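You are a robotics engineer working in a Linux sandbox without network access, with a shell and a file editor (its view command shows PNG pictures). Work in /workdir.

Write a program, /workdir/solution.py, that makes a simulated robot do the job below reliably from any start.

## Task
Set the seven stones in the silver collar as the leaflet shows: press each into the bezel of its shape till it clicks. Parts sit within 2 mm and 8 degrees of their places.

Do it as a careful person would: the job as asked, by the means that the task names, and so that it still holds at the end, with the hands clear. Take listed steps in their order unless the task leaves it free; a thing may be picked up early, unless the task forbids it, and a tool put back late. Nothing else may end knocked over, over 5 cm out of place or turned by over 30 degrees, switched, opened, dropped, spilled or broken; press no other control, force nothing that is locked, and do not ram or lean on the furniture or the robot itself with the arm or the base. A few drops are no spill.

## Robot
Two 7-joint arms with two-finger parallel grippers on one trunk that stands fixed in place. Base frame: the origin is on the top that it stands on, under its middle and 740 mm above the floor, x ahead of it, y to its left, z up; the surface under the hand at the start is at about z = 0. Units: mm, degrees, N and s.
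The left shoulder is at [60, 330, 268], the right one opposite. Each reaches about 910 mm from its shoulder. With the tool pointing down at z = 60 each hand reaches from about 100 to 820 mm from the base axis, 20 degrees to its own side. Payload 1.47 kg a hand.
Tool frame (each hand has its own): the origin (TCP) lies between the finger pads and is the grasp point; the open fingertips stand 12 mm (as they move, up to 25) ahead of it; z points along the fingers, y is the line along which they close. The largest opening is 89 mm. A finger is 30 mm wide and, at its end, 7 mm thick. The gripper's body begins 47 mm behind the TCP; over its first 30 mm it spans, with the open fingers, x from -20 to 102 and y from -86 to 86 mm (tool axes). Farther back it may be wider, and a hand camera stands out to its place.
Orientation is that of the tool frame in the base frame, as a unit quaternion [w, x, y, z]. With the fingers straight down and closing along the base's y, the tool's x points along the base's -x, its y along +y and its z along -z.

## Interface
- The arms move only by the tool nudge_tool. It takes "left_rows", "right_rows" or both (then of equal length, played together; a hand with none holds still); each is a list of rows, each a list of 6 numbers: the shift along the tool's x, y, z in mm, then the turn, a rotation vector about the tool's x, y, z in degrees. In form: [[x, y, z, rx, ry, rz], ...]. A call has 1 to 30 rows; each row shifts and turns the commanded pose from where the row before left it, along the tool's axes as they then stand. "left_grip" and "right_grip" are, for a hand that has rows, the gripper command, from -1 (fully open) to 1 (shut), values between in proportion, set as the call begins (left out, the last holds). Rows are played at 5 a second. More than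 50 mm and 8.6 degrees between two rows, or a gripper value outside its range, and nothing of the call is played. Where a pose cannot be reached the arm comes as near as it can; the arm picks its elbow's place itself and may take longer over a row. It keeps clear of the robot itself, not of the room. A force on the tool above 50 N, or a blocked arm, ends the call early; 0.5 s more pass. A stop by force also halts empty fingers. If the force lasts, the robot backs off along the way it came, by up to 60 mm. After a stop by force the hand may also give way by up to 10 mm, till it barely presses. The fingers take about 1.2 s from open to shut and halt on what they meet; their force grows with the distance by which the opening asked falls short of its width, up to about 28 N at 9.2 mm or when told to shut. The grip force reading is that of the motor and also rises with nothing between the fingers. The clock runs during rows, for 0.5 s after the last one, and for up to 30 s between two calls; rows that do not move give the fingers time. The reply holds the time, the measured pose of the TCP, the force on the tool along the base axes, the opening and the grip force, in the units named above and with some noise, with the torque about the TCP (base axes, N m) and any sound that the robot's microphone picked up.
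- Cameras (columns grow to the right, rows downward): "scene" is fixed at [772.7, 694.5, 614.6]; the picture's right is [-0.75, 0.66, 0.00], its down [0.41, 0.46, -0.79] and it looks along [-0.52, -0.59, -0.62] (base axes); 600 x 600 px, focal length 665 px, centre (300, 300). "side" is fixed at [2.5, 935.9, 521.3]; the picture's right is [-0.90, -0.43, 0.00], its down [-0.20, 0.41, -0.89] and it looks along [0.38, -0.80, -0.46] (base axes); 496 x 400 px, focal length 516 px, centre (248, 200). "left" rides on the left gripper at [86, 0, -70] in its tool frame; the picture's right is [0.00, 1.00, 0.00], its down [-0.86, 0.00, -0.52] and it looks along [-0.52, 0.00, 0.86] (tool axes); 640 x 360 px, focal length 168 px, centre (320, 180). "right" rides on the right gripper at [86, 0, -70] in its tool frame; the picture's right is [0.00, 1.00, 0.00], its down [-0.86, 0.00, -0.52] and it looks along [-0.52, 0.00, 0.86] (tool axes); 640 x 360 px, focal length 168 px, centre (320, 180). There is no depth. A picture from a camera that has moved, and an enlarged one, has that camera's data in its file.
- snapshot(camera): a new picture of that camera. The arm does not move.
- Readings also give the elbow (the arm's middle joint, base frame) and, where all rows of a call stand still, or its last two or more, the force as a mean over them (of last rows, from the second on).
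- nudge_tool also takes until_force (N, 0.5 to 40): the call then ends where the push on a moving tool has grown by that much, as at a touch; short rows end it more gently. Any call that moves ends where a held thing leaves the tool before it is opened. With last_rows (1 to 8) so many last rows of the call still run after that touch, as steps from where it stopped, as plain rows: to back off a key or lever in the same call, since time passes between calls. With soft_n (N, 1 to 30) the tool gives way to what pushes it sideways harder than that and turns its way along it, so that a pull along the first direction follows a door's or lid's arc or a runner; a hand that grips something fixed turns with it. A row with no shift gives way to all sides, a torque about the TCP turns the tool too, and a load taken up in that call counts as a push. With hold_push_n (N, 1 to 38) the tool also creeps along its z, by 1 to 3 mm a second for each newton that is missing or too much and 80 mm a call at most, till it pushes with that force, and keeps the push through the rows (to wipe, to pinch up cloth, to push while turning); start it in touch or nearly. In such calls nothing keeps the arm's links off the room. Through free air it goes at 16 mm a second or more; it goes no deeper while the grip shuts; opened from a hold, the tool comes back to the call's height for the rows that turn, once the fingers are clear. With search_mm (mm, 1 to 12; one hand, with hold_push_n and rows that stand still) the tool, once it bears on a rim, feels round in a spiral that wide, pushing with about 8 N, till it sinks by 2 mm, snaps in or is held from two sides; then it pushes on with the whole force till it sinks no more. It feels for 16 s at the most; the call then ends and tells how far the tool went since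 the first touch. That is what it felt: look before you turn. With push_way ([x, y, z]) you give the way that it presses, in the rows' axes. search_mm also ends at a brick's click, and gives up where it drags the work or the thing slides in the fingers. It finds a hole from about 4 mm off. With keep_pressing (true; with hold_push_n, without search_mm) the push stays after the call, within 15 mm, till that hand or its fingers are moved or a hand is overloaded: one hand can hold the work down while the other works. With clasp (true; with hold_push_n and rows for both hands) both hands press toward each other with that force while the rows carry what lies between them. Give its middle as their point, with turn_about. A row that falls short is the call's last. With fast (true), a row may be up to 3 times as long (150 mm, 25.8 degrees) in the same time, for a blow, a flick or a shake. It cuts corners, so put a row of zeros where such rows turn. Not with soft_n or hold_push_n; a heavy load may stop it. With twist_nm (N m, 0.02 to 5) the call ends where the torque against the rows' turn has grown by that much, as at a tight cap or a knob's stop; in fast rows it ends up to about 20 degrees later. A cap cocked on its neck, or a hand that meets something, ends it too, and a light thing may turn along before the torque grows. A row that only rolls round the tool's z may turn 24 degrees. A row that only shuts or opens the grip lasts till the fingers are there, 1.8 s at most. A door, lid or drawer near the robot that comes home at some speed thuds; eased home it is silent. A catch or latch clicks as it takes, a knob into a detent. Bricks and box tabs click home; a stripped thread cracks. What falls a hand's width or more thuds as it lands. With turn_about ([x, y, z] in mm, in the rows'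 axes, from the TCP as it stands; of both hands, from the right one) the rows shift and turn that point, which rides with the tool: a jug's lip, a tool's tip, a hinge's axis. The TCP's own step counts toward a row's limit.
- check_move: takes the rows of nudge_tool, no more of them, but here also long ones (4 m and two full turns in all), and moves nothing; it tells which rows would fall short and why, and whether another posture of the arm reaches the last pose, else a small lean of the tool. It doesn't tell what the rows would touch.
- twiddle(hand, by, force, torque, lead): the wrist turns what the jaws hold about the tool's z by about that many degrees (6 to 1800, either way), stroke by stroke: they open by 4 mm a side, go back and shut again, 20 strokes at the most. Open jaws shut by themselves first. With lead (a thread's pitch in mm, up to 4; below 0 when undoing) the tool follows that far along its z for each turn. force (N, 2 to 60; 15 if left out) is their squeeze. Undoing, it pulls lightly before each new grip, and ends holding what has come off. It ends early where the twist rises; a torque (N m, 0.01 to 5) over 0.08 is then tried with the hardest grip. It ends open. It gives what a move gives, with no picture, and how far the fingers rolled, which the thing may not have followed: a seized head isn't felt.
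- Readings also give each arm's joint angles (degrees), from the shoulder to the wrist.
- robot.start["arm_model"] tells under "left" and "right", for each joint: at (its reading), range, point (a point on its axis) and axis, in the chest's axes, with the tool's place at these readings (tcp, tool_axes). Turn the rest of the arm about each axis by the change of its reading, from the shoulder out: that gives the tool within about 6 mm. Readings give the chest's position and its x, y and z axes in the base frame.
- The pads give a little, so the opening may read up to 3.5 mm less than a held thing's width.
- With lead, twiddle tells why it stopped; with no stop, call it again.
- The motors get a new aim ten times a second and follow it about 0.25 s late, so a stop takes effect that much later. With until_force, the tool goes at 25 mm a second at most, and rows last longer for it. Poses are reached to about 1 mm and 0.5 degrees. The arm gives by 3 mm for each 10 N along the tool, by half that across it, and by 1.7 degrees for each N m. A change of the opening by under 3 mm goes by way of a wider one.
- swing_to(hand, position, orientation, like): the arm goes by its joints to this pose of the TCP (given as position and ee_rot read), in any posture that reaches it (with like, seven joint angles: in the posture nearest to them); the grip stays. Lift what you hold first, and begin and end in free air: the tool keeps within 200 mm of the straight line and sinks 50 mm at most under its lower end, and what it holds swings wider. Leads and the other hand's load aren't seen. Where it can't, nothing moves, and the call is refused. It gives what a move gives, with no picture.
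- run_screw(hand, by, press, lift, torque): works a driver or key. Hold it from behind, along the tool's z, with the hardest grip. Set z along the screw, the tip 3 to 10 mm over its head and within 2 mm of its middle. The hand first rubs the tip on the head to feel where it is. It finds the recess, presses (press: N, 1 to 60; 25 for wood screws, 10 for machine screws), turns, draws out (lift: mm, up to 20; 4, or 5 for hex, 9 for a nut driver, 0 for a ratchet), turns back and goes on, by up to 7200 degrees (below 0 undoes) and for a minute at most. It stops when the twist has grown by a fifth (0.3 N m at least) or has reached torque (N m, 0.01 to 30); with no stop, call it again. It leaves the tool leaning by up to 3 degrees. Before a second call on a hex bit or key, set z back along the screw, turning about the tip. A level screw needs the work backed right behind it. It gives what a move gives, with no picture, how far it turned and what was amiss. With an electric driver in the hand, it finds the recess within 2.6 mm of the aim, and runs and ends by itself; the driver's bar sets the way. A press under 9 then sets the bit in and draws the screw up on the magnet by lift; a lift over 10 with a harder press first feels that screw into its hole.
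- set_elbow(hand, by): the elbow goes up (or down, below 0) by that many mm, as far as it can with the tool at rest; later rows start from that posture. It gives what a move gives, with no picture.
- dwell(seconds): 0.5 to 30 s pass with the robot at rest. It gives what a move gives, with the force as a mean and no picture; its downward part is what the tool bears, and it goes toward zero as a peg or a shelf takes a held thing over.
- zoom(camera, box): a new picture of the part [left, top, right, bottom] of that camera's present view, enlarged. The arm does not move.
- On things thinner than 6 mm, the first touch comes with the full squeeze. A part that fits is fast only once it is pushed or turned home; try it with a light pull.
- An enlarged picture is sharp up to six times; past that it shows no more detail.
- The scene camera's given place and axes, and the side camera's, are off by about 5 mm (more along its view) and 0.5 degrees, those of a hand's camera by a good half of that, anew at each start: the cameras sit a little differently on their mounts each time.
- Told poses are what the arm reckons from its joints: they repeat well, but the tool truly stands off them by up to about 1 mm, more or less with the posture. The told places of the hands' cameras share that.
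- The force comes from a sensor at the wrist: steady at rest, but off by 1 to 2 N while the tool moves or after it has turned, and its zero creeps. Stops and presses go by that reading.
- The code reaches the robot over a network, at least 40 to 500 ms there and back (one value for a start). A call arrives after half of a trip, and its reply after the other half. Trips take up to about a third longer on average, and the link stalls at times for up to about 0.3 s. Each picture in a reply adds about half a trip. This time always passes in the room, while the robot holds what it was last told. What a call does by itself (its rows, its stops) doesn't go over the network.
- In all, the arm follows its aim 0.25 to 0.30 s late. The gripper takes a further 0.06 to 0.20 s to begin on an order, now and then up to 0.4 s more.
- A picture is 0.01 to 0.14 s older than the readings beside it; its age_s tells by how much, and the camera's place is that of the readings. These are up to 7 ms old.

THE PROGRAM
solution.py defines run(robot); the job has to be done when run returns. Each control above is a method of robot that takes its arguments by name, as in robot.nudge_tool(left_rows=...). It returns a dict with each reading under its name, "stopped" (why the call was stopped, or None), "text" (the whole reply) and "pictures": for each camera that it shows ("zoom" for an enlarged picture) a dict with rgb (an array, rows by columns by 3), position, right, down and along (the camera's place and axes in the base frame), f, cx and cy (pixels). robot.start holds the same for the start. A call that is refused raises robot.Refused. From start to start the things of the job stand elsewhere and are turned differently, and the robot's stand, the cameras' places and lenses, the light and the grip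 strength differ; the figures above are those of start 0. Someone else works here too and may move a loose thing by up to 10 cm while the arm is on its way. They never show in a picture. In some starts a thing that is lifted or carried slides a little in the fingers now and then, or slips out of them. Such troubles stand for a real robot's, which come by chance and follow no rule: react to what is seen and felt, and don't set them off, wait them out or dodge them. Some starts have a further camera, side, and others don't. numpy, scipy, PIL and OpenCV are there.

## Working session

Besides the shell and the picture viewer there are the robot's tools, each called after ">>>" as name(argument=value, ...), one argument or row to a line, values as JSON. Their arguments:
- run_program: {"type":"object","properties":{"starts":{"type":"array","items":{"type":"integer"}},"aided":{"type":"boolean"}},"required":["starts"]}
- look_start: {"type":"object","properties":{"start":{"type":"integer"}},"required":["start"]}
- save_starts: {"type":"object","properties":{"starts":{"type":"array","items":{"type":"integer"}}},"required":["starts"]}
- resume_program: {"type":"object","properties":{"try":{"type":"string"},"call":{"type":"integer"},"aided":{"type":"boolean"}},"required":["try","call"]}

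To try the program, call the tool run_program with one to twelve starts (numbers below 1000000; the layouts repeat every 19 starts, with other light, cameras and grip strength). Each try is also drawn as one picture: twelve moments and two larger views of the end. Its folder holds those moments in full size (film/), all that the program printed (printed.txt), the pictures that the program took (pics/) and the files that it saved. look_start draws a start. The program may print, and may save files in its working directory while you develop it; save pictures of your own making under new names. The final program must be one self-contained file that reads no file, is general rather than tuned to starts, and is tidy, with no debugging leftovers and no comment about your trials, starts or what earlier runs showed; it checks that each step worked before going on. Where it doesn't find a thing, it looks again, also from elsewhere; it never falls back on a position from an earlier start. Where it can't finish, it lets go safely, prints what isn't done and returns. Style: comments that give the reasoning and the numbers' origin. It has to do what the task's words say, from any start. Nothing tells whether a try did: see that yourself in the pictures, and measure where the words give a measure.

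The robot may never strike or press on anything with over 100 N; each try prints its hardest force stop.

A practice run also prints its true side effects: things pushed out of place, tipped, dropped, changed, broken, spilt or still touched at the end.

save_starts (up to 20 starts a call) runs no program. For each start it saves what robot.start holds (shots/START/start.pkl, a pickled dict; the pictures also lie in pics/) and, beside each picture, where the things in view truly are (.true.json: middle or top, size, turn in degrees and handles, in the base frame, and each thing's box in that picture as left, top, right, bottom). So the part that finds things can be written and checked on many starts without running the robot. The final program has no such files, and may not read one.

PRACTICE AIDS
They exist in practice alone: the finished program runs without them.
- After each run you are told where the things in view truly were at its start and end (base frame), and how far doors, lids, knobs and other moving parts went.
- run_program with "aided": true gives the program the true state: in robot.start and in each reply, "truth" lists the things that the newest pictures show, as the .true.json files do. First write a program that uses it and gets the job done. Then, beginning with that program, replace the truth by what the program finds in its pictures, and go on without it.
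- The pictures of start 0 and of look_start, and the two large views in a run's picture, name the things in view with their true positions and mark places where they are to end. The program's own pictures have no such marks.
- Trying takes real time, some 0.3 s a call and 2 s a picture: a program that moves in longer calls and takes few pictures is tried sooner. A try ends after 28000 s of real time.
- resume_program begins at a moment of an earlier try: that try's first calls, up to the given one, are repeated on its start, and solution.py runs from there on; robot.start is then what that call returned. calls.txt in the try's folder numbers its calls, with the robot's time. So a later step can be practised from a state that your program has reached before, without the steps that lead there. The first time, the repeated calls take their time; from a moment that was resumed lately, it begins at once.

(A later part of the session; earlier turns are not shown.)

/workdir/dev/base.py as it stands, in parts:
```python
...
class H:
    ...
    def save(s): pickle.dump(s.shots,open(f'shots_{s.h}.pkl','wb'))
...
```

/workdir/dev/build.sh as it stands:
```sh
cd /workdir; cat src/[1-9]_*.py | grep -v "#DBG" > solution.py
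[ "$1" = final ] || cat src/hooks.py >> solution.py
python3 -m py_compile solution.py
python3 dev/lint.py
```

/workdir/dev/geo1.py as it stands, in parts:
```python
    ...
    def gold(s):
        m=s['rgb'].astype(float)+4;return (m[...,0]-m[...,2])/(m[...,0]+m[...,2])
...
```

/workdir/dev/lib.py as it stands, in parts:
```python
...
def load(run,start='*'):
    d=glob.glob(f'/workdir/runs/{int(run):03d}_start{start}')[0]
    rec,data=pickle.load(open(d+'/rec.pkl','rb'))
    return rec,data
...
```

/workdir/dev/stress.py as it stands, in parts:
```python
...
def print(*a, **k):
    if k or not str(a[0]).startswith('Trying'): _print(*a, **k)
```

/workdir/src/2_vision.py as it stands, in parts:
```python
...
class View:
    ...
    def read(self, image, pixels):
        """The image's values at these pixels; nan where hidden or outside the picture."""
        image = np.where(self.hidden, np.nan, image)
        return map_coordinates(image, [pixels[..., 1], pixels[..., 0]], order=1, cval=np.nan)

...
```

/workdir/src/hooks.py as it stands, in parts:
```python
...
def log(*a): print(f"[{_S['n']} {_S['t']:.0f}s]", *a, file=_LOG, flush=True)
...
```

>>> run_program(
  starts=[3002,3005,3009,3010,3011,3012,3013,3014],
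  aided=true,
)

```text
start 3002: the program ran to its end; ended at 1332 s after 1114 calls; force stops 0; side effects: none; picture: runs/048_start3002/film.png
truly, at the start (base frame, mm): teardrop stone middle [461.0, -115.0, 11.0], turned 149.0 degrees; oval stone middle [455.0, 466.0, 6.0], turned -167.0 degrees; oval stone middle [369.0, -165.0, 10.0], turned 110.0 degrees; square stone middle [169.0, 432.0, 9.0], turned 1.0 degrees; square stone middle [223.0, 44.0, 6.0], turned -77.0 degrees; round stone middle [209.0, 198.0, 6.0], turned -171.0 degrees; round stone middle [186.0, 150.0, 6.0], turned 50.0 degrees; beige stone mat middle [412.0, -100.0, 3.0], turned -111.0 degrees; silver collar middle [363.0, 170.0, 25.0], turned -90.0 degrees; leaflet middle [597.0, 224.0, 133.0], turned -86.0 degrees
truly, at the end (base frame, mm): teardrop stone middle [296.0, 170.0, 31.0], turned -88.0 degrees; oval stone middle [310.0, 211.0, 31.0], turned 91.0 degrees; oval stone middle [311.0, 129.0, 31.0], turned 91.0 degrees; square stone middle [337.0, 237.0, 31.0], turned 0.0 degrees; square stone middle [339.0, 103.0, 31.0], turned -90.0 degrees; round stone middle [371.0, 94.0, 31.0], turned -155.0 degrees; round stone middle [369.0, 247.0, 31.0], turned 157.0 degrees; beige stone mat middle [254.0, 431.0, 3.0], turned -66.0 degrees
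All seven stones are set.

start 3005: the program ran to its end; ended at 1491 s after 1016 calls; force stops 0; side effects: none; picture: runs/048_start3005/film.png
truly, at the start (base frame, mm): teardrop stone middle [485.0, -258.0, 6.0], turned 9.0 degrees; oval stone middle [331.0, 117.0, 9.0], turned -66.0 degrees; oval stone middle [225.0, -130.0, 6.0], turned 91.0 degrees; square stone middle [381.0, 316.0, 6.0], turned 53.0 degrees; square stone middle [196.0, -195.0, 6.0], turned 118.0 degrees; round stone middle [131.0, 133.0, 6.0], turned -39.0 degrees; round stone middle [215.0, 283.0, 6.0], turned 165.0 degrees; silver collar middle [363.0, -30.0, 25.0], turned -90.0 degrees; leaflet middle [610.0, 16.0, 133.0], turned -95.0 degrees; beige stone mat middle [338.0, 195.0, 3.0], turned -92.0 degrees; beige stone mat middle [340.0, -265.0, 3.0], turned -90.0 degrees
truly, at the end (base frame, mm): teardrop stone middle [296.0, -24.0, 31.0], turned -92.0 degrees; oval stone middle [312.0, 16.0, 31.0], turned -93.0 degrees; oval stone middle [308.0, -66.0, 31.0], turned 87.0 degrees; square stone middle [341.0, 41.0, 31.0], turned 178.0 degrees; square stone middle [335.0, -93.0, 31.0], turned 177.0 degrees; round stone middle [374.0, 48.0, 31.0], turned 52.0 degrees; round stone middle [366.0, -104.0, 31.0], turned -161.0 degrees
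All seven stones are set.

start 3009: the program ran to its end; ended at 1379 s after 1029 calls; force stops 0; side effects: none; picture: runs/048_start3009/film.png
truly, at the start (base frame, mm): teardrop stone middle [491.0, -360.0, 6.0], turned 42.0 degrees; oval stone middle [385.0, 205.0, 6.0], turned -149.0 degrees; oval stone middle [171.0, -229.0, 6.0], turned 18.0 degrees; square stone middle [157.0, 236.0, 10.0], turned 169.0 degrees; square stone middle [159.0, -45.0, 6.0], turned 161.0 degrees; round stone middle [218.0, 30.0, 6.0], turned -72.0 degrees; round stone middle [428.0, 278.0, 6.0], turned 30.0 degrees; silver collar middle [363.0, -30.0, 25.0], turned -90.0 degrees; beige stone mat middle [340.0, -265.0, 3.0], turned -90.0 degrees; beige stone mat middle [236.0, 188.0, 3.0], turned -86.0 degrees; leaflet middle [597.0, -107.0, 133.0], turned -88.0 degrees
truly, at the end (base frame, mm): teardrop stone middle [296.0, -29.0, 31.0], turned -90.0 degrees; oval stone middle [310.0, 12.0, 31.0], turned 90.0 degrees; oval stone middle [310.0, -69.0, 31.0], turned -92.0 degrees; square stone middle [338.0, 38.0, 31.0], turned -180.0 degrees; square stone middle [337.0, -96.0, 31.0], turned -91.0 degrees; round stone middle [369.0, -105.0, 31.0], turned -144.0 degrees; round stone middle [370.0, 48.0, 31.0], turned -15.0 degrees
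All seven stones are set.

start 3010: the program ran to its end; ended at 1725 s after 1019 calls; force stops 0; side effects: none; picture: runs/048_start3010/film.png
truly, at the start (base frame, mm): teardrop stone middle [254.0, 222.0, 6.0], turned 141.0 degrees; oval stone middle [335.0, 312.0, 11.0], turned -164.0 degrees; oval stone middle [456.0, -154.0, 6.0], turned 90.0 degrees; square stone middle [179.0, 163.0, 6.0], turned 74.0 degrees; square stone middle [381.0, -73.0, 6.0], turned 172.0 degrees; round stone middle [453.0, 310.0, 11.0], turned 137.0 degrees; round stone middle [437.0, 263.0, 11.0], turned 114.0 degrees; leaflet middle [592.0, -20.0, 133.0], turned -90.0 degrees; beige stone mat middle [340.0, -165.0, 3.0], turned -90.0 degrees; silver collar middle [363.0, 70.0, 25.0], turned -90.0 degrees; beige stone mat middle [383.0, 300.0, 3.0], turned -113.0 degrees
truly, at the end (base frame, mm): teardrop stone middle [297.0, 70.0, 31.0], turned -89.0 degrees; oval stone middle [311.0, 111.0, 31.0], turned 90.0 degrees; oval stone middle [310.0, 29.0, 31.0], turned -90.0 degrees; square stone middle [338.0, 3.0, 31.0], turned 90.0 degrees; square stone middle [339.0, 137.0, 31.0], turned 180.0 degrees; round stone middle [371.0, 146.0, 31.0], turned -42.0 degrees; round stone middle [370.0, -7.0, 31.0], turned 168.0 degrees; beige stone mat middle [383.0, 300.0, 3.0], turned -113.0 degrees
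All seven stones are set.

start 3011: the program ran to its end; ended at 1166 s after 914 calls; force stops 0; side effects: none; picture: runs/048_start3011/film.png
truly, at the start (base frame, mm): teardrop stone middle [149.0, -181.0, 11.0], turned -20.0 degrees; oval stone middle [351.0, 301.0, 9.0], turned -84.0 degrees; oval stone middle [361.0, -335.0, 6.0], turned 147.0 degrees; square stone middle [359.0, 204.0, 11.0], turned -107.0 degrees; square stone middle [326.0, -201.0, 6.0], turned -89.0 degrees; round stone middle [151.0, 131.0, 6.0], turned 135.0 degrees; round stone middle [410.0, 188.0, 6.0], turned 47.0 degrees; leaflet middle [572.0, 5.0, 133.0], turned -91.0 degrees; silver collar middle [313.0, -30.0, 25.0], turned -90.0 degrees; beige stone mat middle [202.0, -244.0, 3.0], turned -96.0 degrees
truly, at the end (base frame, mm): teardrop stone middle [247.0, -30.0, 31.0], turned -91.0 degrees; oval stone middle [261.0, -71.0, 31.0], turned -90.0 degrees; oval stone middle [261.0, 11.0, 31.0], turned -89.0 degrees; square stone middle [288.0, 37.0, 31.0], turned 90.0 degrees; square stone middle [289.0, -97.0, 31.0], turned 0.0 degrees; round stone middle [321.0, -106.0, 31.0], turned -78.0 degrees; round stone middle [320.0, 46.0, 31.0], turned -120.0 degrees
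All seven stones are set.

start 3012: the program ran to its end; ended at 1041 s after 788 calls; force stops 0; side effects: none; picture: runs/048_start3012/film.png
truly, at the start (base frame, mm): teardrop stone middle [425.0, -260.0, 6.0], turned 144.0 degrees; oval stone middle [164.0, 344.0, 11.0], turned 98.0 degrees; oval stone middle [427.0, -88.0, 6.0], turned 37.0 degrees; square stone middle [240.0, 235.0, 11.0], turned -83.0 degrees; square stone middle [257.0, -217.0, 11.0], turned -102.0 degrees; round stone middle [371.0, 370.0, 6.0], turned -92.0 degrees; round stone middle [454.0, 223.0, 6.0], turned 175.0 degrees; leaflet middle [621.0, 100.0, 133.0], turned -89.0 degrees; silver collar middle [363.0, 70.0, 25.0], turned -90.0 degrees; beige stone mat middle [296.0, -149.0, 3.0], turned -80.0 degrees
truly, at the end (base frame, mm): teardrop stone middle [296.0, 75.0, 31.0], turned -91.0 degrees; oval stone middle [308.0, 34.0, 31.0], turned 88.0 degrees; oval stone middle [311.0, 115.0, 31.0], turned -93.0 degrees; square stone middle [335.0, 6.0, 31.0], turned 178.0 degrees; square stone middle [340.0, 140.0, 31.0], turned 178.0 degrees; round stone middle [366.0, -4.0, 31.0], turned -129.0 degrees; round stone middle [373.0, 148.0, 31.0], turned -98.0 degrees; beige stone mat middle [245.0, 297.0, 3.0], turned -76.0 degrees
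All seven stones are set.

start 3013: the program ran to its end; ended at 1472 s after 1111 calls; force stops 0; side effects: none; picture: runs/048_start3013/film.png
truly, at the start (base frame, mm): teardrop stone middle [260.0, -199.0, 10.0], turned -37.0 degrees; oval stone middle [387.0, 501.0, 6.0], turned 79.0 degrees; oval stone middle [402.0, -175.0, 6.0], turned -82.0 degrees; square stone middle [312.0, 306.0, 11.0], turned 101.0 degrees; square stone middle [162.0, 13.0, 6.0], turned -102.0 degrees; round stone middle [456.0, 291.0, 6.0], turned 65.0 degrees; round stone middle [228.0, 140.0, 6.0], turned -112.0 degrees; silver collar middle [363.0, 120.0, 25.0], turned -90.0 degrees; beige stone mat middle [274.0, -117.0, 3.0], turned -77.0 degrees; leaflet middle [603.0, 133.0, 133.0], turned -92.0 degrees; beige stone mat middle [341.0, 370.0, 3.0], turned -86.0 degrees
truly, at the end (base frame, mm): teardrop stone middle [297.0, 125.0, 31.0], turned -92.0 degrees; oval stone middle [309.0, 84.0, 31.0], turned -93.0 degrees; oval stone middle [313.0, 165.0, 31.0], turned 87.0 degrees; square stone middle [343.0, 190.0, 31.0], turned 87.0 degrees; square stone middle [335.0, 56.0, 31.0], turned 86.0 degrees; round stone middle [366.0, 45.0, 31.0], turned 100.0 degrees; round stone middle [375.0, 197.0, 31.0], turned -82.0 degrees; beige stone mat middle [341.0, 370.0, 3.0], turned -86.0 degrees
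All seven stones are set.

start 3014: the program ran to its end; ended at 1354 s after 907 calls; force stops 0; side effects: none; picture: runs/048_start3014/film.png
truly, at the start (base frame, mm): teardrop stone middle [445.0, -158.0, 6.0], turned 164.0 degrees; oval stone middle [281.0, 216.0, 11.0], turned -59.0 degrees; oval stone middle [394.0, -246.0, 10.0], turned 111.0 degrees; square stone middle [236.0, 412.0, 6.0], turned -84.0 degrees; square stone middle [203.0, 43.0, 6.0], turned 24.0 degrees; round stone middle [246.0, 338.0, 11.0], turned -152.0 degrees; round stone middle [422.0, 276.0, 6.0], turned -121.0 degrees; silver collar middle [363.0, 70.0, 25.0], turned -90.0 degrees; beige stone mat middle [305.0, -207.0, 3.0], turned -63.0 degrees; leaflet middle [612.0, 90.0, 133.0], turned -89.0 degrees; beige stone mat middle [300.0, 283.0, 3.0], turned -98.0 degrees
truly, at the end (base frame, mm): teardrop stone middle [296.0, 75.0, 31.0], turned -92.0 degrees; oval stone middle [308.0, 33.0, 31.0], turned -95.0 degrees; oval stone middle [313.0, 115.0, 31.0], turned -94.0 degrees; square stone middle [342.0, 139.0, 31.0], turned 176.0 degrees; square stone middle [334.0, 6.0, 31.0], turned -94.0 degrees; round stone middle [365.0, -6.0, 31.0], turned 160.0 degrees; round stone middle [374.0, 147.0, 31.0], turned -153.0 degrees; beige stone mat middle [300.0, 284.0, 3.0], turned -98.0 degrees
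All seven stones are set.
```

```bash
cd /workdir; bash dev/build.sh final; grep -nE "truth|open\(|DBG|_S\[|log\(|pickle|import os" solution.py; wc -l solution.py; cp solution.py dev/final_v3.py
```

```text
224:        red, green, blue = np.log(smooth + 6).transpose(2, 0, 1)    # + 6 calms the grain in the dark
432:    return x, np.exp(np.mean([np.log(part.mean() + 1e-3) for part in hits if len(part)]))
1664 solution.py
```

>>> run_program(
  starts=[4000,4001,4002,4003,4004,4005,4006,4007,4008,4009,4010,4011],
)

```text
start 4000: the program ran to its end; ended at 702 s after 411 calls; force stops 0; side effects: none; picture: runs/049_start4000/film.png
truly, at the start (base frame, mm): teardrop stone middle [425.0, -260.0, 6.0], turned 144.0 degrees; oval stone middle [164.0, 344.0, 11.0], turned 98.0 degrees; oval stone middle [427.0, -88.0, 6.0], turned 37.0 degrees; square stone middle [240.0, 235.0, 11.0], turned -83.0 degrees; square stone middle [257.0, -217.0, 11.0], turned -102.0 degrees; round stone middle [371.0, 370.0, 6.0], turned -92.0 degrees; round stone middle [454.0, 223.0, 6.0], turned 175.0 degrees; silver collar middle [363.0, 70.0, 25.0], turned -90.0 degrees; beige stone mat middle [296.0, -149.0, 3.0], turned -80.0 degrees; leaflet middle [621.0, 100.0, 133.0], turned -89.0 degrees; beige stone mat middle [246.0, 296.0, 3.0], turned -77.0 degrees
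truly, at the end (base frame, mm): teardrop stone middle [296.0, 70.0, 31.0], turned -89.0 degrees; oval stone middle [310.0, 111.0, 31.0], turned 90.0 degrees; oval stone middle [310.0, 30.0, 31.0], turned 90.0 degrees; square stone middle [338.0, 3.0, 31.0], turned -90.0 degrees; square stone middle [338.0, 137.0, 31.0], turned -89.0 degrees; round stone middle [370.0, -6.0, 31.0], turned -136.0 degrees; round stone middle [370.0, 147.0, 31.0], turned -156.0 degrees; beige stone mat middle [246.0, 296.0, 3.0], turned -77.0 degrees
All seven stones are set.

start 4001: the program ran to its end; ended at 542 s after 392 calls; force stops 0; side effects: none; picture: runs/049_start4001/film.png
truly, at the start (base frame, mm): teardrop stone middle [260.0, -199.0, 10.0], turned -37.0 degrees; oval stone middle [387.0, 501.0, 6.0], turned 79.0 degrees; oval stone middle [402.0, -175.0, 6.0], turned -82.0 degrees; square stone middle [312.0, 306.0, 11.0], turned 101.0 degrees; square stone middle [162.0, 13.0, 6.0], turned -102.0 degrees; round stone middle [456.0, 291.0, 6.0], turned 65.0 degrees; round stone middle [228.0, 140.0, 6.0], turned -112.0 degrees; silver collar middle [363.0, 120.0, 25.0], turned -90.0 degrees; leaflet middle [603.0, 133.0, 133.0], turned -92.0 degrees; beige stone mat middle [274.0, -117.0, 3.0], turned -77.0 degrees; beige stone mat middle [341.0, 370.0, 3.0], turned -86.0 degrees
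truly, at the end (base frame, mm): teardrop stone middle [297.0, 122.0, 31.0], turned -92.0 degrees; oval stone middle [311.0, 162.0, 31.0], turned 89.0 degrees; oval stone middle [310.0, 81.0, 31.0], turned -91.0 degrees; square stone middle [340.0, 188.0, 31.0], turned 90.0 degrees; square stone middle [338.0, 54.0, 31.0], turned -91.0 degrees; round stone middle [372.0, 197.0, 31.0], turned 110.0 degrees; round stone middle [369.0, 44.0, 31.0], turned -175.0 degrees; beige stone mat middle [341.0, 370.0, 3.0], turned -86.0 degrees
Trying again: the teardrop stone is no longer in the fingers.
Trying again: the teardrop stone is not where it was expected.
All seven stones are set.

start 4002: the program ran to its end; ended at 610 s after 435 calls; force stops 0; side effects: none; picture: runs/049_start4002/film.png
truly, at the start (base frame, mm): teardrop stone middle [445.0, -158.0, 6.0], turned 164.0 degrees; oval stone middle [281.0, 216.0, 11.0], turned -59.0 degrees; oval stone middle [394.0, -246.0, 10.0], turned 111.0 degrees; square stone middle [236.0, 412.0, 6.0], turned -84.0 degrees; square stone middle [203.0, 43.0, 6.0], turned 24.0 degrees; round stone middle [246.0, 338.0, 11.0], turned -152.0 degrees; round stone middle [422.0, 276.0, 6.0], turned -121.0 degrees; silver collar middle [363.0, 70.0, 25.0], turned -90.0 degrees; beige stone mat middle [305.0, -207.0, 3.0], turned -63.0 degrees; leaflet middle [612.0, 90.0, 133.0], turned -89.0 degrees; beige stone mat middle [300.0, 283.0, 3.0], turned -98.0 degrees
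truly, at the end (base frame, mm): teardrop stone middle [297.0, 71.0, 31.0], turned -92.0 degrees; oval stone middle [311.0, 111.0, 31.0], turned 89.0 degrees; oval stone middle [310.0, 30.0, 31.0], turned 89.0 degrees; square stone middle [338.0, 3.0, 31.0], turned 179.0 degrees; square stone middle [339.0, 137.0, 31.0], turned 0.0 degrees; round stone middle [370.0, -6.0, 31.0], turned 154.0 degrees; round stone middle [371.0, 146.0, 31.0], turned -104.0 degrees; beige stone mat middle [300.0, 283.0, 3.0], turned -98.0 degrees
Trying again: the square stone is no longer in the fingers.
Trying again: the round stone is not where it was expected.
Trying again: the round stone is no longer in the fingers.
Trying again: the round stone is not where it was expected.
All seven stones are set.

start 4003: the program ran to its end; ended at 431 s after 337 calls; force stops 0; side effects: none; picture: runs/049_start4003/film.png
truly, at the start (base frame, mm): teardrop stone middle [192.0, 61.0, 6.0], turned 94.0 degrees; oval stone middle [379.0, 354.0, 6.0], turned -107.0 degrees; oval stone middle [332.0, -334.0, 10.0], turned -43.0 degrees; square stone middle [302.0, 394.0, 6.0], turned 110.0 degrees; square stone middle [562.0, -252.0, 6.0], turned 58.0 degrees; round stone middle [392.0, 277.0, 11.0], turned -70.0 degrees; round stone middle [449.0, 345.0, 6.0], turned -81.0 degrees; silver collar middle [363.0, 20.0, 25.0], turned -90.0 degrees; leaflet middle [612.0, 40.0, 133.0], turned -87.0 degrees; beige stone mat middle [356.0, -254.0, 3.0], turned -82.0 degrees; beige stone mat middle [337.0, 240.0, 3.0], turned -97.0 degrees
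truly, at the end (base frame, mm): teardrop stone middle [297.0, 21.0, 31.0], turned -90.0 degrees; oval stone middle [311.0, 62.0, 31.0], turned -91.0 degrees; oval stone middle [310.0, -20.0, 31.0], turned -91.0 degrees; square stone middle [339.0, 88.0, 31.0], turned 90.0 degrees; square stone middle [338.0, -46.0, 31.0], turned 89.0 degrees; round stone middle [370.0, -56.0, 31.0], turned -99.0 degrees; round stone middle [371.0, 97.0, 31.0], turned -139.0 degrees
All seven stones are set.

start 4004: the program ran to its end; ended at 761 s after 512 calls; force stops 0; side effects: none; picture: runs/049_start4004/film.png
truly, at the start (base frame, mm): teardrop stone middle [290.0, -275.0, 11.0], turned 88.0 degrees; oval stone middle [200.0, 190.0, 11.0], turned -163.0 degrees; oval stone middle [230.0, -366.0, 10.0], turned 179.0 degrees; square stone middle [125.0, 188.0, 10.0], turned 175.0 degrees; square stone middle [277.0, -376.0, 11.0], turned -103.0 degrees; round stone middle [316.0, 210.0, 6.0], turned 131.0 degrees; round stone middle [124.0, 106.0, 11.0], turned 132.0 degrees; leaflet middle [580.0, -68.0, 133.0], turned -92.0 degrees; silver collar middle [313.0, -80.0, 25.0], turned -90.0 degrees; beige stone mat middle [156.0, 116.0, 3.0], turned -76.0 degrees
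truly, at the end (base frame, mm): teardrop stone middle [247.0, -80.0, 31.0], turned -92.0 degrees; oval stone middle [261.0, -39.0, 31.0], turned -90.0 degrees; oval stone middle [260.0, -121.0, 31.0], turned -90.0 degrees; square stone middle [289.0, -13.0, 31.0], turned 180.0 degrees; square stone middle [288.0, -147.0, 31.0], turned -91.0 degrees; round stone middle [320.0, -156.0, 31.0], turned 115.0 degrees; round stone middle [321.0, -4.0, 31.0], turned -153.0 degrees; beige stone mat middle [319.0, -357.0, 3.0], turned -117.0 degrees
Trying again: the teardrop stone is no longer in the fingers.
Trying again: the teardrop stone is no longer in the fingers.
Trying again: the teardrop stone is not where it was expected.
Trying again: the oval stone is no longer in the fingers.
Trying again: the round stone is not where it was expected.
All seven stones are set.

start 4005: the program ran to its end; ended at 546 s after 433 calls; force stops 0; side effects: none; picture: runs/049_start4005/film.png
truly, at the start (base frame, mm): teardrop stone middle [405.0, -235.0, 6.0], turned 45.0 degrees; oval stone middle [216.0, 213.0, 6.0], turned 86.0 degrees; oval stone middle [208.0, -61.0, 6.0], turned -11.0 degrees; square stone middle [482.0, 202.0, 6.0], turned 115.0 degrees; square stone middle [287.0, -277.0, 10.0], turned 57.0 degrees; round stone middle [206.0, 173.0, 6.0], turned -97.0 degrees; round stone middle [424.0, 236.0, 11.0], turned -165.0 degrees; silver collar middle [363.0, -30.0, 25.0], turned -90.0 degrees; leaflet middle [623.0, -9.0, 133.0], turned -92.0 degrees; beige stone mat middle [363.0, 231.0, 3.0], turned -109.0 degrees; beige stone mat middle [214.0, -259.0, 3.0], turned -106.0 degrees
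truly, at the end (base frame, mm): teardrop stone middle [297.0, -28.0, 31.0], turned -92.0 degrees; oval stone middle [312.0, 13.0, 31.0], turned 89.0 degrees; oval stone middle [310.0, -69.0, 31.0], turned -92.0 degrees; square stone middle [341.0, 38.0, 31.0], turned 89.0 degrees; square stone middle [337.0, -96.0, 31.0], turned 88.0 degrees; round stone middle [369.0, -106.0, 31.0], turned -100.0 degrees; round stone middle [373.0, 47.0, 31.0], turned 134.0 degrees
Trying again: the square stone is no longer in the fingers.
Trying again: the square stone is not where it was expected.
Trying again: the square stone is no longer in the fingers.
All seven stones are set.

start 4006: the program ran to its end; ended at 530 s after 357 calls; force stops 0; side effects: none; picture: runs/049_start4006/film.png
truly, at the start (base frame, mm): teardrop stone middle [315.0, -80.0, 10.0], turned -156.0 degrees; oval stone middle [381.0, 344.0, 11.0], turned -74.0 degrees; oval stone middle [445.0, -181.0, 6.0], turned -166.0 degrees; square stone middle [500.0, 342.0, 6.0], turned -94.0 degrees; square stone middle [295.0, -221.0, 11.0], turned 56.0 degrees; round stone middle [338.0, 396.0, 11.0], turned -8.0 degrees; round stone middle [161.0, 272.0, 6.0], turned 65.0 degrees; beige stone mat middle [310.0, -157.0, 3.0], turned -82.0 degrees; silver collar middle [363.0, 70.0, 25.0], turned -90.0 degrees; leaflet middle [607.0, 61.0, 133.0], turned -96.0 degrees; beige stone mat middle [344.0, 328.0, 3.0], turned -89.0 degrees
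truly, at the end (base frame, mm): teardrop stone middle [297.0, 70.0, 31.0], turned -91.0 degrees; oval stone middle [311.0, 111.0, 31.0], turned -90.0 degrees; oval stone middle [311.0, 29.0, 31.0], turned 89.0 degrees; square stone middle [339.0, 137.0, 31.0], turned 179.0 degrees; square stone middle [339.0, 3.0, 31.0], turned 89.0 degrees; round stone middle [371.0, 146.0, 31.0], turned -83.0 degrees; round stone middle [370.0, -6.0, 31.0], turned 51.0 degrees; beige stone mat middle [344.0, 328.0, 3.0], turned -89.0 degrees
All seven stones are set.

start 4007: the program ran to its end; ended at 798 s after 556 calls; force stops 0; side effects: none; picture: runs/049_start4007/film.png
truly, at the start (base frame, mm): teardrop stone middle [190.0, 146.0, 6.0], turned -20.0 degrees; oval stone middle [729.0, -83.0, 6.0], turned 177.0 degrees; oval stone middle [346.0, 204.0, 6.0], turned -16.0 degrees; square stone middle [467.0, 131.0, 6.0], turned -64.0 degrees; square stone middle [227.0, -122.0, 9.0], turned 57.0 degrees; round stone middle [727.0, 168.0, 6.0], turned 173.0 degrees; round stone middle [800.0, -13.0, 11.0], turned -88.0 degrees; beige stone mat middle [291.0, -44.0, 3.0], turned -170.0 degrees; silver collar middle [520.0, -13.0, 25.0], turned 180.0 degrees; leaflet middle [614.0, -243.0, 133.0], turned -175.0 degrees
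truly, at the end (base frame, mm): teardrop stone middle [522.0, 54.0, 31.0], turned 179.0 degrees; oval stone middle [563.0, 40.0, 31.0], turned 180.0 degrees; oval stone middle [481.0, 41.0, 31.0], turned -1.0 degrees; square stone middle [455.0, 13.0, 31.0], turned -1.0 degrees; square stone middle [589.0, 12.0, 31.0], turned 89.0 degrees; round stone middle [598.0, -20.0, 31.0], turned 143.0 degrees; round stone middle [445.0, -18.0, 31.0], turned -74.0 degrees; leaflet middle [614.0, -243.0, 133.0], turned -175.0 degrees
Trying again: the oval stone no longer lies as it was measured.
Trying again: the oval stone is not where it was expected.
All seven stones are set.

start 4008: the program ran to its end; ended at 603 s after 469 calls; force stops 0; side effects: none; picture: runs/049_start4008/film.png
truly, at the start (base frame, mm): teardrop stone middle [438.0, -283.0, 6.0], turned 110.0 degrees; oval stone middle [208.0, 284.0, 6.0], turned 6.0 degrees; oval stone middle [334.0, -385.0, 6.0], turned 69.0 degrees; square stone middle [417.0, 240.0, 11.0], turned -39.0 degrees; square stone middle [368.0, -182.0, 11.0], turned -177.0 degrees; round stone middle [350.0, 184.0, 11.0], turned 124.0 degrees; round stone middle [122.0, 214.0, 6.0], turned -146.0 degrees; leaflet middle [603.0, -128.0, 133.0], turned -97.0 degrees; silver collar middle [363.0, -30.0, 25.0], turned -90.0 degrees; beige stone mat middle [357.0, 180.0, 3.0], turned -93.0 degrees; beige stone mat middle [305.0, -243.0, 3.0], turned -102.0 degrees
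truly, at the end (base frame, mm): teardrop stone middle [297.0, -30.0, 31.0], turned -89.0 degrees; oval stone middle [311.0, 11.0, 31.0], turned 90.0 degrees; oval stone middle [310.0, -70.0, 31.0], turned 90.0 degrees; square stone middle [339.0, 37.0, 31.0], turned -91.0 degrees; square stone middle [338.0, -97.0, 31.0], turned 179.0 degrees; round stone middle [371.0, 46.0, 31.0], turned 154.0 degrees; round stone middle [370.0, -107.0, 31.0], turned -131.0 degrees
Trying again: the square stone is no longer in the fingers.
Trying again: the square stone is not where it was expected.
All seven stones are set.

start 4009: the program ran to its end; ended at 589 s after 482 calls; force stops 0; side effects: none; picture: runs/049_start4009/film.png
truly, at the start (base frame, mm): teardrop stone middle [461.0, -115.0, 11.0], turned 149.0 degrees; oval stone middle [455.0, 466.0, 6.0], turned -167.0 degrees; oval stone middle [369.0, -165.0, 10.0], turned 110.0 degrees; square stone middle [169.0, 432.0, 9.0], turned 1.0 degrees; square stone middle [223.0, 44.0, 6.0], turned -77.0 degrees; round stone middle [209.0, 198.0, 6.0], turned -171.0 degrees; round stone middle [186.0, 150.0, 6.0], turned 50.0 degrees; silver collar middle [363.0, 170.0, 25.0], turned -90.0 degrees; beige stone mat middle [412.0, -100.0, 3.0], turned -111.0 degrees; leaflet middle [597.0, 224.0, 133.0], turned -86.0 degrees; beige stone mat middle [254.0, 431.0, 3.0], turned -66.0 degrees
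truly, at the end (base frame, mm): teardrop stone middle [297.0, 170.0, 31.0], turned -91.0 degrees; oval stone middle [311.0, 211.0, 31.0], turned 90.0 degrees; oval stone middle [311.0, 129.0, 31.0], turned 89.0 degrees; square stone middle [339.0, 103.0, 31.0], turned -90.0 degrees; square stone middle [339.0, 237.0, 31.0], turned -90.0 degrees; round stone middle [371.0, 246.0, 31.0], turned -124.0 degrees; round stone middle [371.0, 94.0, 31.0], turned 64.0 degrees; beige stone mat middle [254.0, 431.0, 3.0], turned -66.0 degrees
Trying again: the oval stone is no longer in the fingers.
Trying again: the oval stone is not where it was expected.
All seven stones are set.

start 4010: the program ran to its end; ended at 848 s after 550 calls; force stops 0; side effects: none; picture: runs/049_start4010/film.png
truly, at the start (base frame, mm): teardrop stone middle [237.0, -420.0, 6.0], turned -162.0 degrees; oval stone middle [343.0, 257.0, 6.0], turned -119.0 degrees; oval stone middle [404.0, -244.0, 6.0], turned 134.0 degrees; square stone middle [115.0, 240.0, 6.0], turned 159.0 degrees; square stone middle [56.0, -173.0, 6.0], turned 52.0 degrees; round stone middle [233.0, 219.0, 11.0], turned -56.0 degrees; round stone middle [315.0, 176.0, 9.0], turned 34.0 degrees; leaflet middle [494.0, 78.0, 133.0], turned -85.0 degrees; silver collar middle [263.0, -30.0, 25.0], turned -90.0 degrees; beige stone mat middle [240.0, -265.0, 3.0], turned -90.0 degrees; beige stone mat middle [240.0, 205.0, 3.0], turned -90.0 degrees
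truly, at the end (base frame, mm): teardrop stone middle [196.0, -36.0, 31.0], turned -85.0 degrees; oval stone middle [208.0, 6.0, 31.0], turned 94.0 degrees; oval stone middle [212.0, -76.0, 31.0], turned 92.0 degrees; square stone middle [234.0, 34.0, 31.0], turned -176.0 degrees; square stone middle [242.0, -100.0, 31.0], turned 3.0 degrees; round stone middle [274.0, -108.0, 31.0], turned -43.0 degrees; round stone middle [265.0, 45.0, 31.0], turned 155.0 degrees
Trying again: the teardrop stone no longer lies as it was measured.
Trying again: the teardrop stone is not where it was expected.
Trying again: the oval stone is no longer in the fingers.
Trying again: the square stone is no longer in the fingers.
Trying again: the round stone is no longer in the fingers.
All seven stones are set.

start 4011: the program ran to its end; ended at 4562 s after 2853 calls; force stops 0; side effects: none; picture: runs/049_start4011/film.png
truly, at the start (base frame, mm): teardrop stone middle [201.0, -63.0, 11.0], turned -12.0 degrees; oval stone middle [104.0, 192.0, 6.0], turned -17.0 degrees; oval stone middle [285.0, -149.0, 10.0], turned 52.0 degrees; square stone middle [153.0, 237.0, 6.0], turned -55.0 degrees; square stone middle [265.0, -96.0, 10.0], turned 33.0 degrees; round stone middle [157.0, 329.0, 6.0], turned 81.0 degrees; round stone middle [189.0, 169.0, 6.0], turned 112.0 degrees; leaflet middle [580.0, 189.0, 133.0], turned -90.0 degrees; silver collar middle [313.0, 120.0, 25.0], turned -90.0 degrees; beige stone mat middle [193.0, -120.0, 3.0], turned -58.0 degrees; beige stone mat middle [290.0, 355.0, 3.0], turned -90.0 degrees
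truly, at the end (base frame, mm): teardrop stone middle [247.0, 119.0, 31.0], turned -89.0 degrees; oval stone middle [69.0, 286.0, 6.0], turned -17.0 degrees; oval stone middle [261.0, 79.0, 31.0], turned 91.0 degrees; square stone middle [153.0, 237.0, 6.0], turned -55.0 degrees; square stone middle [265.0, -96.0, 10.0], turned 33.0 degrees; round stone middle [157.0, 329.0, 6.0], turned 81.0 degrees; round stone middle [189.0, 169.0, 6.0], turned 112.0 degrees; beige stone mat middle [290.0, 355.0, 3.0], turned -90.0 degrees
: the oval stone is not where it was expected.
Trying again: the oval stone is not where it was expected.
Trying again: the oval stone is not where it was expected.
Trying again: the oval stone is not where it was expected.
Trying again: the oval stone is not where it was expected.
Trying again: the oval stone is not where it was expected.
Trying again: the oval stone is not where it was expected.
Trying again: the oval stone is not where it was expected.
Trying again: the oval stone is not where it was expected.
Trying again: the oval stone is not where it was expected.
Trying again: the oval stone is not where it was expected.
Trying again: the oval stone is not where it was expected.
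Trying again: the oval stone is not where it was expected.
Trying again: the oval stone is not where it was expected.
Trying again: the oval stone is not where it was expected.
Trying again: the oval stone is not where it was expected.
Trying again: the oval stone is not where it was expected.
Trying again: the oval stone is not where it was expected.
Trying again: the oval stone is not where it was expected.
Trying again: the oval stone is not where it was expected.
Trying again: the oval stone is not where it was expected.
Trying again: the oval stone is not where it was expected.
Trying again: the oval stone is not where it was expected.
Trying again: the oval stone is not where it was expected.
Trying again: the oval stone is not where it was expected.
Trying again: the oval stone is not where it was expected.
Trying again: the oval stone is not where it was expected.
Trying again: the oval stone is not where it was expected.
Trying again: the oval stone is not where it was expected.
Trying again: the oval stone is not where it was expected.
Trying again: the oval stone is not where it was expected.
Trying again: the oval stone is not where it was expected.
Trying again: the oval stone is not where it was expected.
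Trying again: the oval stone is not where it was expected.
Trying again: the oval stone is not where it was expected.
Trying again: the oval stone is not where it was expected.
Trying again: the oval stone is not where it was expected.
Trying again: the oval stone is not where it was expected.
Trying again: the oval stone is not where it was expected.
Trying again: the oval stone is not where it was expected.
Trying again: the oval stone is not where it was expected.
Not done: the next oval stone could not be set. Not set: oval, square, square, round, round.
```

```bash
cd /workdir/runs/049_start4011; head -12 printed.txt; ls pics | grep -c png; ls film; python3 - <<'EOF'
import json,glob,numpy as np
from PIL import Image, ImageDraw
P=np.array([69,286,8.]); out=[]
for f in sorted(glob.glob('pics/*_zoom.json'),key=lambda f:int(f[5:].split('_')[0])):
    j=json.load(open(f)); 
    d=P-j['position']; z=d@j['along']
    if z<=0: continue
    u=j['cx']+j['f']*(d@j['right'])/z; v=j['cy']+j['f']*(d@j['down'])/z
    if 0<u<640 and 0<v<360: out.append((f,u,v,j['f']/z,np.round(j['position'])))
seen=set();sel=[]
for o in out:
    k=tuple((o[4]//25).astype(int))
    if k not in seen or int(o[0][5:].split('_')[0])<300: seen.add(k); sel.append(o)
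print(len(out),len(sel))
im=Image.new('RGB',(1280,960))
for i,(f,u,v,s,p) in enumerate(sel[:20]):
    r=max(60*s,20); c=Image.open(f.replace('.json','.png')).crop((u-r,v-r,u+r,v+r)).resize((256,240),Image.BICUBIC)
    ImageDraw.Draw(c).text((2,2),f[5:-10]+' '+str(p),fill='yellow'); im.paste(c,(256*(i%5),240*(i//5)))
im.save('/tmp/a.png')
EOF
```

```text
Trying again: the oval stone is not where it was expected.
Trying again: the oval stone is not where it was expected.
Trying again: the oval stone is not where it was expected.
Trying again: the oval stone is not where it was expected.
Trying again: the oval stone is not where it was expected.
Trying again: the oval stone is not where it was expected.
Trying again: the oval stone is not where it was expected.
Trying again: the oval stone is not where it was expected.
Trying again: the oval stone is not where it was expected.
Trying again: the oval stone is not where it was expected.
Trying again: the oval stone is not where it was expected.
Trying again: the oval stone is not where it was expected.
451
00_0s.png
01_94s.png
02_190s.png
03_464s.png
04_794s.png
05_1091s.png
06_1658s.png
07_2150s.png
08_2644s.png
09_3251s.png
10_3795s.png
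11_4562s.png
228 12
```

View /tmp/a.png

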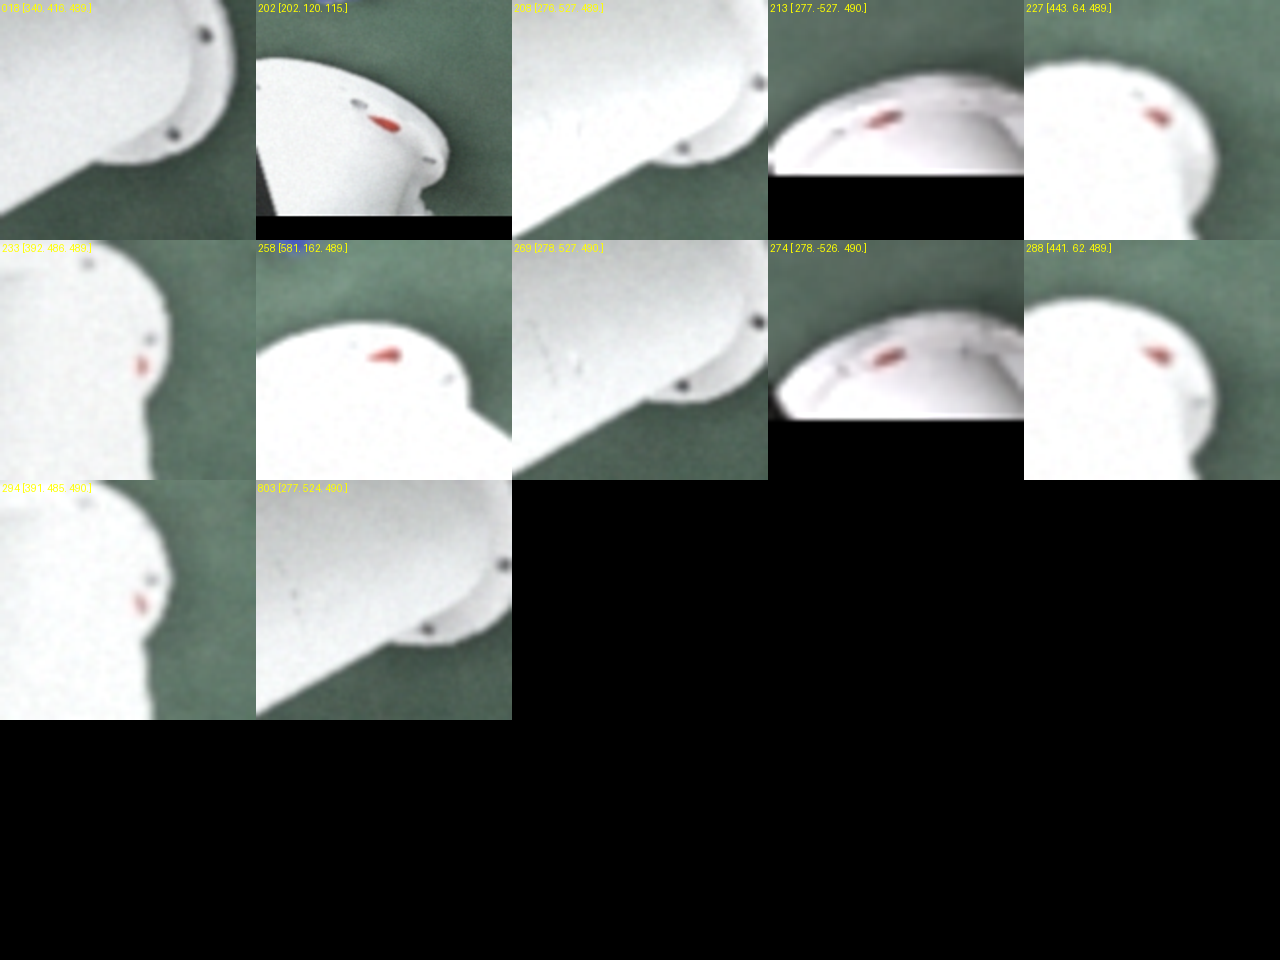

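View /workdir/runs/049_start4011/film.png

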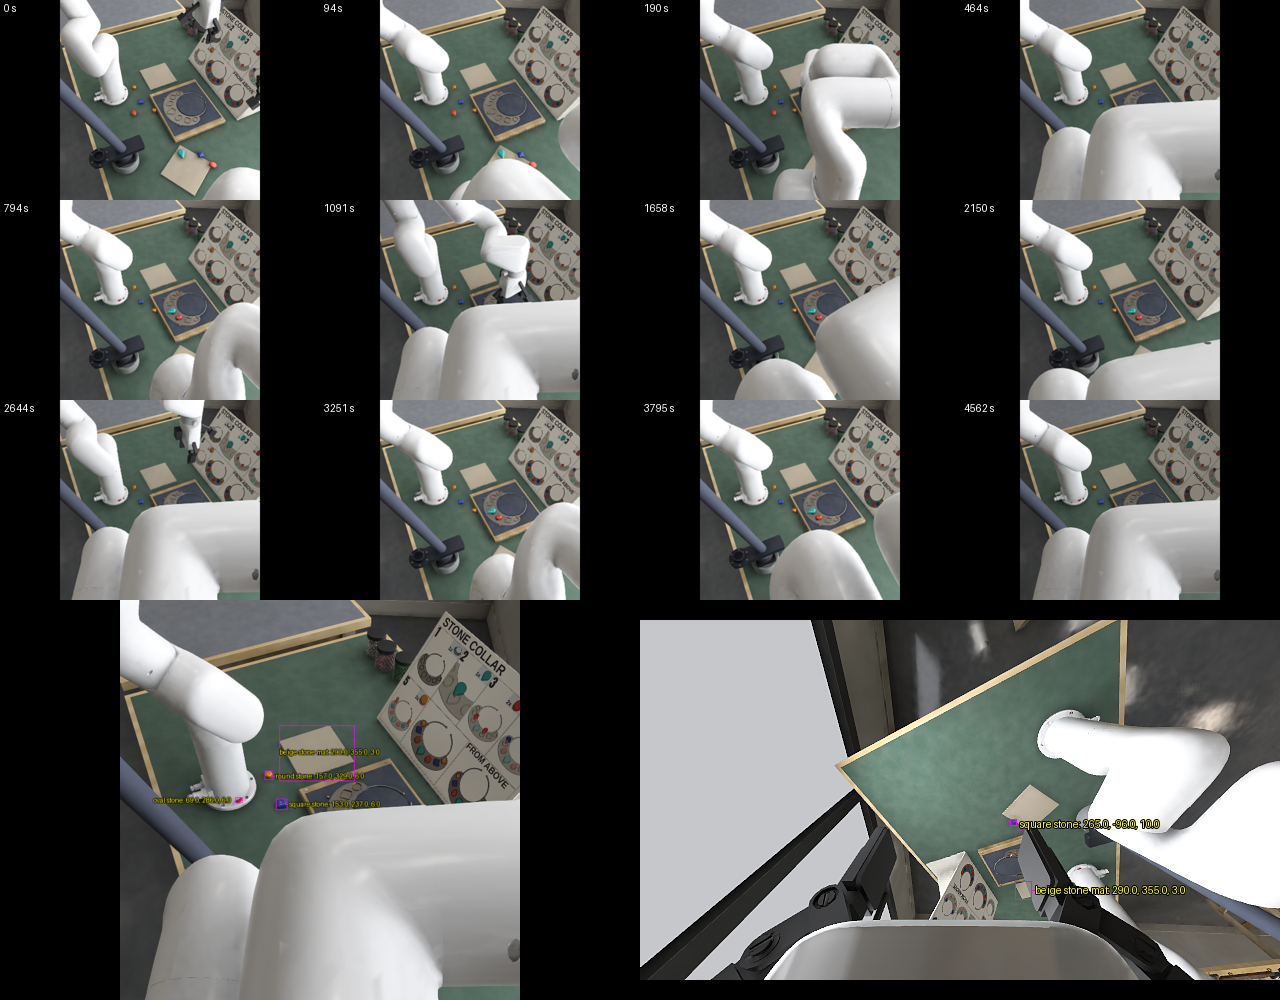

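```bash
cd /workdir; ls runs/*/log.txt | sed 's/.*runs\///; s/_start.*//' | sort | uniq -c | tr '\n' ' '; cat > dev/creep.py <<'EOF'
import re,glob,sys,numpy as np
rows=[]
for f in sorted(sum((glob.glob(f'/workdir/runs/{int(n):03d}_*/log.txt') for n in sys.argv[1:]),[])):
    L=open(f).read().split('\n'); ev=[]; gold=None; 
    for l in L:
        if 'hold_push_n' in l:
            m=re.search(r'nudge (\w).*\} \[(.*?)\] F \[(.*?)\] w ([\d.]+)',l); F=np.array(m[3].split(','),float)
            ev.append((l.split()[0][1:],m[1],'S' if 'search' in l else 'p' if float(m[4])<1 else 'i',round(np.hypot(*F[:2]),1),F[2],'snap' in l))
        elif '  gold [' in l:
            g=np.array(re.search(r'gold \[(.*?)\]',l)[1].split(),float); gold=g if len(g)==3 else None
        elif '] goal' in l and gold is not None:
            if ev: rows.append((np.hypot(*gold[:2]),gold[2],f.split('/')[3],ev))
            ev=[]
rows.sort(key=lambda r:-r[0])
d=np.array([r[0] for r in rows]); s=np.array([any(e[2]=='S' for e in r[3]) for r in rows])
print(len(d),'search',s.sum(),'pct nosearch',np.percentile(d[~s],[50,75,90,97,100]).round(2),'search',np.percentile(d[s],[50,90,100]).round(2) if s.any() else '')
for r in rows[:16]: print(round(r[0],1),r[1],r[2],' '.join(f"{e[0]}{e[1]}:{e[2]}{e[3]}/{e[4]}{'*'*e[5]}" for e in r[3]))
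EOF
python3 dev/creep.py 26 27 28 29 30 31 32 34 35 36 37; python3 dev/creep.py 48
```

```text
      1 003       1 004       1 005       1 006       3 007       1 008       4 010       4 011       3 012       6 013       1 014       1 015       1 016       2 017       2 019       2 020       6 021      12 022      12 023       1 025      12 026       1 027       8 028       4 029       1 030       1 031       1 032       1 034       1 042       1 043       1 044       1 045       1 046       8 047       8 048 155 search 6 pct nosearch [0.86 1.15 1.97 3.08 4.14] search [0.87 1.96 2.69]
4.1 -0.81 026_start1028 445l:i1.9/7.2 452l:p3.6/7.7
4.0 -1.0 029_start1100 608r:i4.9/5.9* 615r:p3.4/6.8
3.5 -0.63 026_start1022 422l:i4.9/8.5* 429l:p4.6/7.9
3.3 -0.89 030_start1009 300l:i3.5/8.5* 307l:p1.7/6.5
3.2 -0.96 026_start1009 358l:i3.4/8.5* 365l:p3.4/7.6
3.0 -1.33 026_start1024 356r:i4.4/7.1* 363r:p3.3/6.7
2.7 0.35 028_start1062 314r:i5.1/6.4 315r:S1.0/0.9* 322r:p1.4/6.2
2.7 -0.85 029_start1024 311r:i4.3/6.8* 318r:p2.3/6.0
2.3 0.17 034_start2003 225r:i3.0/7.3* 232r:p3.1/8.5
2.2 -0.6 029_start1081 519r:i5.7/7.8* 526r:p3.3/6.4
2.1 -0.13 026_start1020 222r:i2.2/7.7* 229r:p2.3/7.1
2.1 -0.89 028_start1043 238r:p4.3/6.6
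2.1 -0.81 029_start1043 527r:i5.6/8.2* 534r:p1.7/5.8
2.0 0.24 026_start1020 259l:i3.2/7.7* 266l:p3.7/7.5
2.0 0.13 028_start1030 335l:i3.4/7.7* 342l:p2.0/8.3
2.0 -1.12 028_start1043 387r:i3.3/7.0* 394r:p2.4/7.0
59 search 12 pct nosearch [0.82 1.17 1.47 1.92 2.48] search [1.81 3.22 3.79]
3.8 -2.61 048_start3005 200r:i0.5/7.1 201r:S3.6/11.2
3.2 -0.23 048_start3009 728r:i1.4/5.6 729r:S5.0/8.0 736r:p2.5/8.4 742r:p2.6/10.5 748r:p8.0/17.5 763r:p3.6/7.6 769r:p5.0/10.6 775r:p8.6/17.8
3.2 -1.14 048_start3013 466l:i1.3/6.5 467l:S5.9/10.5
3.0 -2.54 048_start3014 805l:i1.9/8.1 806l:S3.9/7.8
2.9 1.03 048_start3013 318l:i1.4/6.4 319l:S0.9/0.8
2.5 -0.53 048_start3013 920l:i2.5/5.1* 927l:p3.3/7.9
2.1 -0.82 048_start3014 821l:i1.9/6.2 822l:S4.2/6.1
2.1 -0.17 048_start3002 1018l:i4.1/8.2* 1025l:p3.6/7.5
1.7 0.92 048_start3002 895r:i3.7/5.5* 902r:p2.3/6.1
1.6 0.35 048_start3011 685r:i4.6/7.7* 692r:p1.8/6.1
1.5 -0.71 048_start3013 474l:i3.0/5.6 475l:S4.4/7.9 482l:p0.4/7.1 488l:p1.9/10.5 494l:p6.4/17.8
1.5 -0.35 048_start3005 134r:i4.2/8.4* 141r:p0.7/4.8
1.5 0.72 048_start3014 679l:i4.6/6.8* 686l:p3.5/6.9
1.4 -0.61 048_start3005 839r:i3.6/7.9* 846r:p2.6/6.1
1.4 -0.55 048_start3012 563r:i3.7/7.5* 570r:p2.4/7.3
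1.3 -0.74 048_start3012 643r:i7.7/16.5 650r:p3.5/7.2*
```

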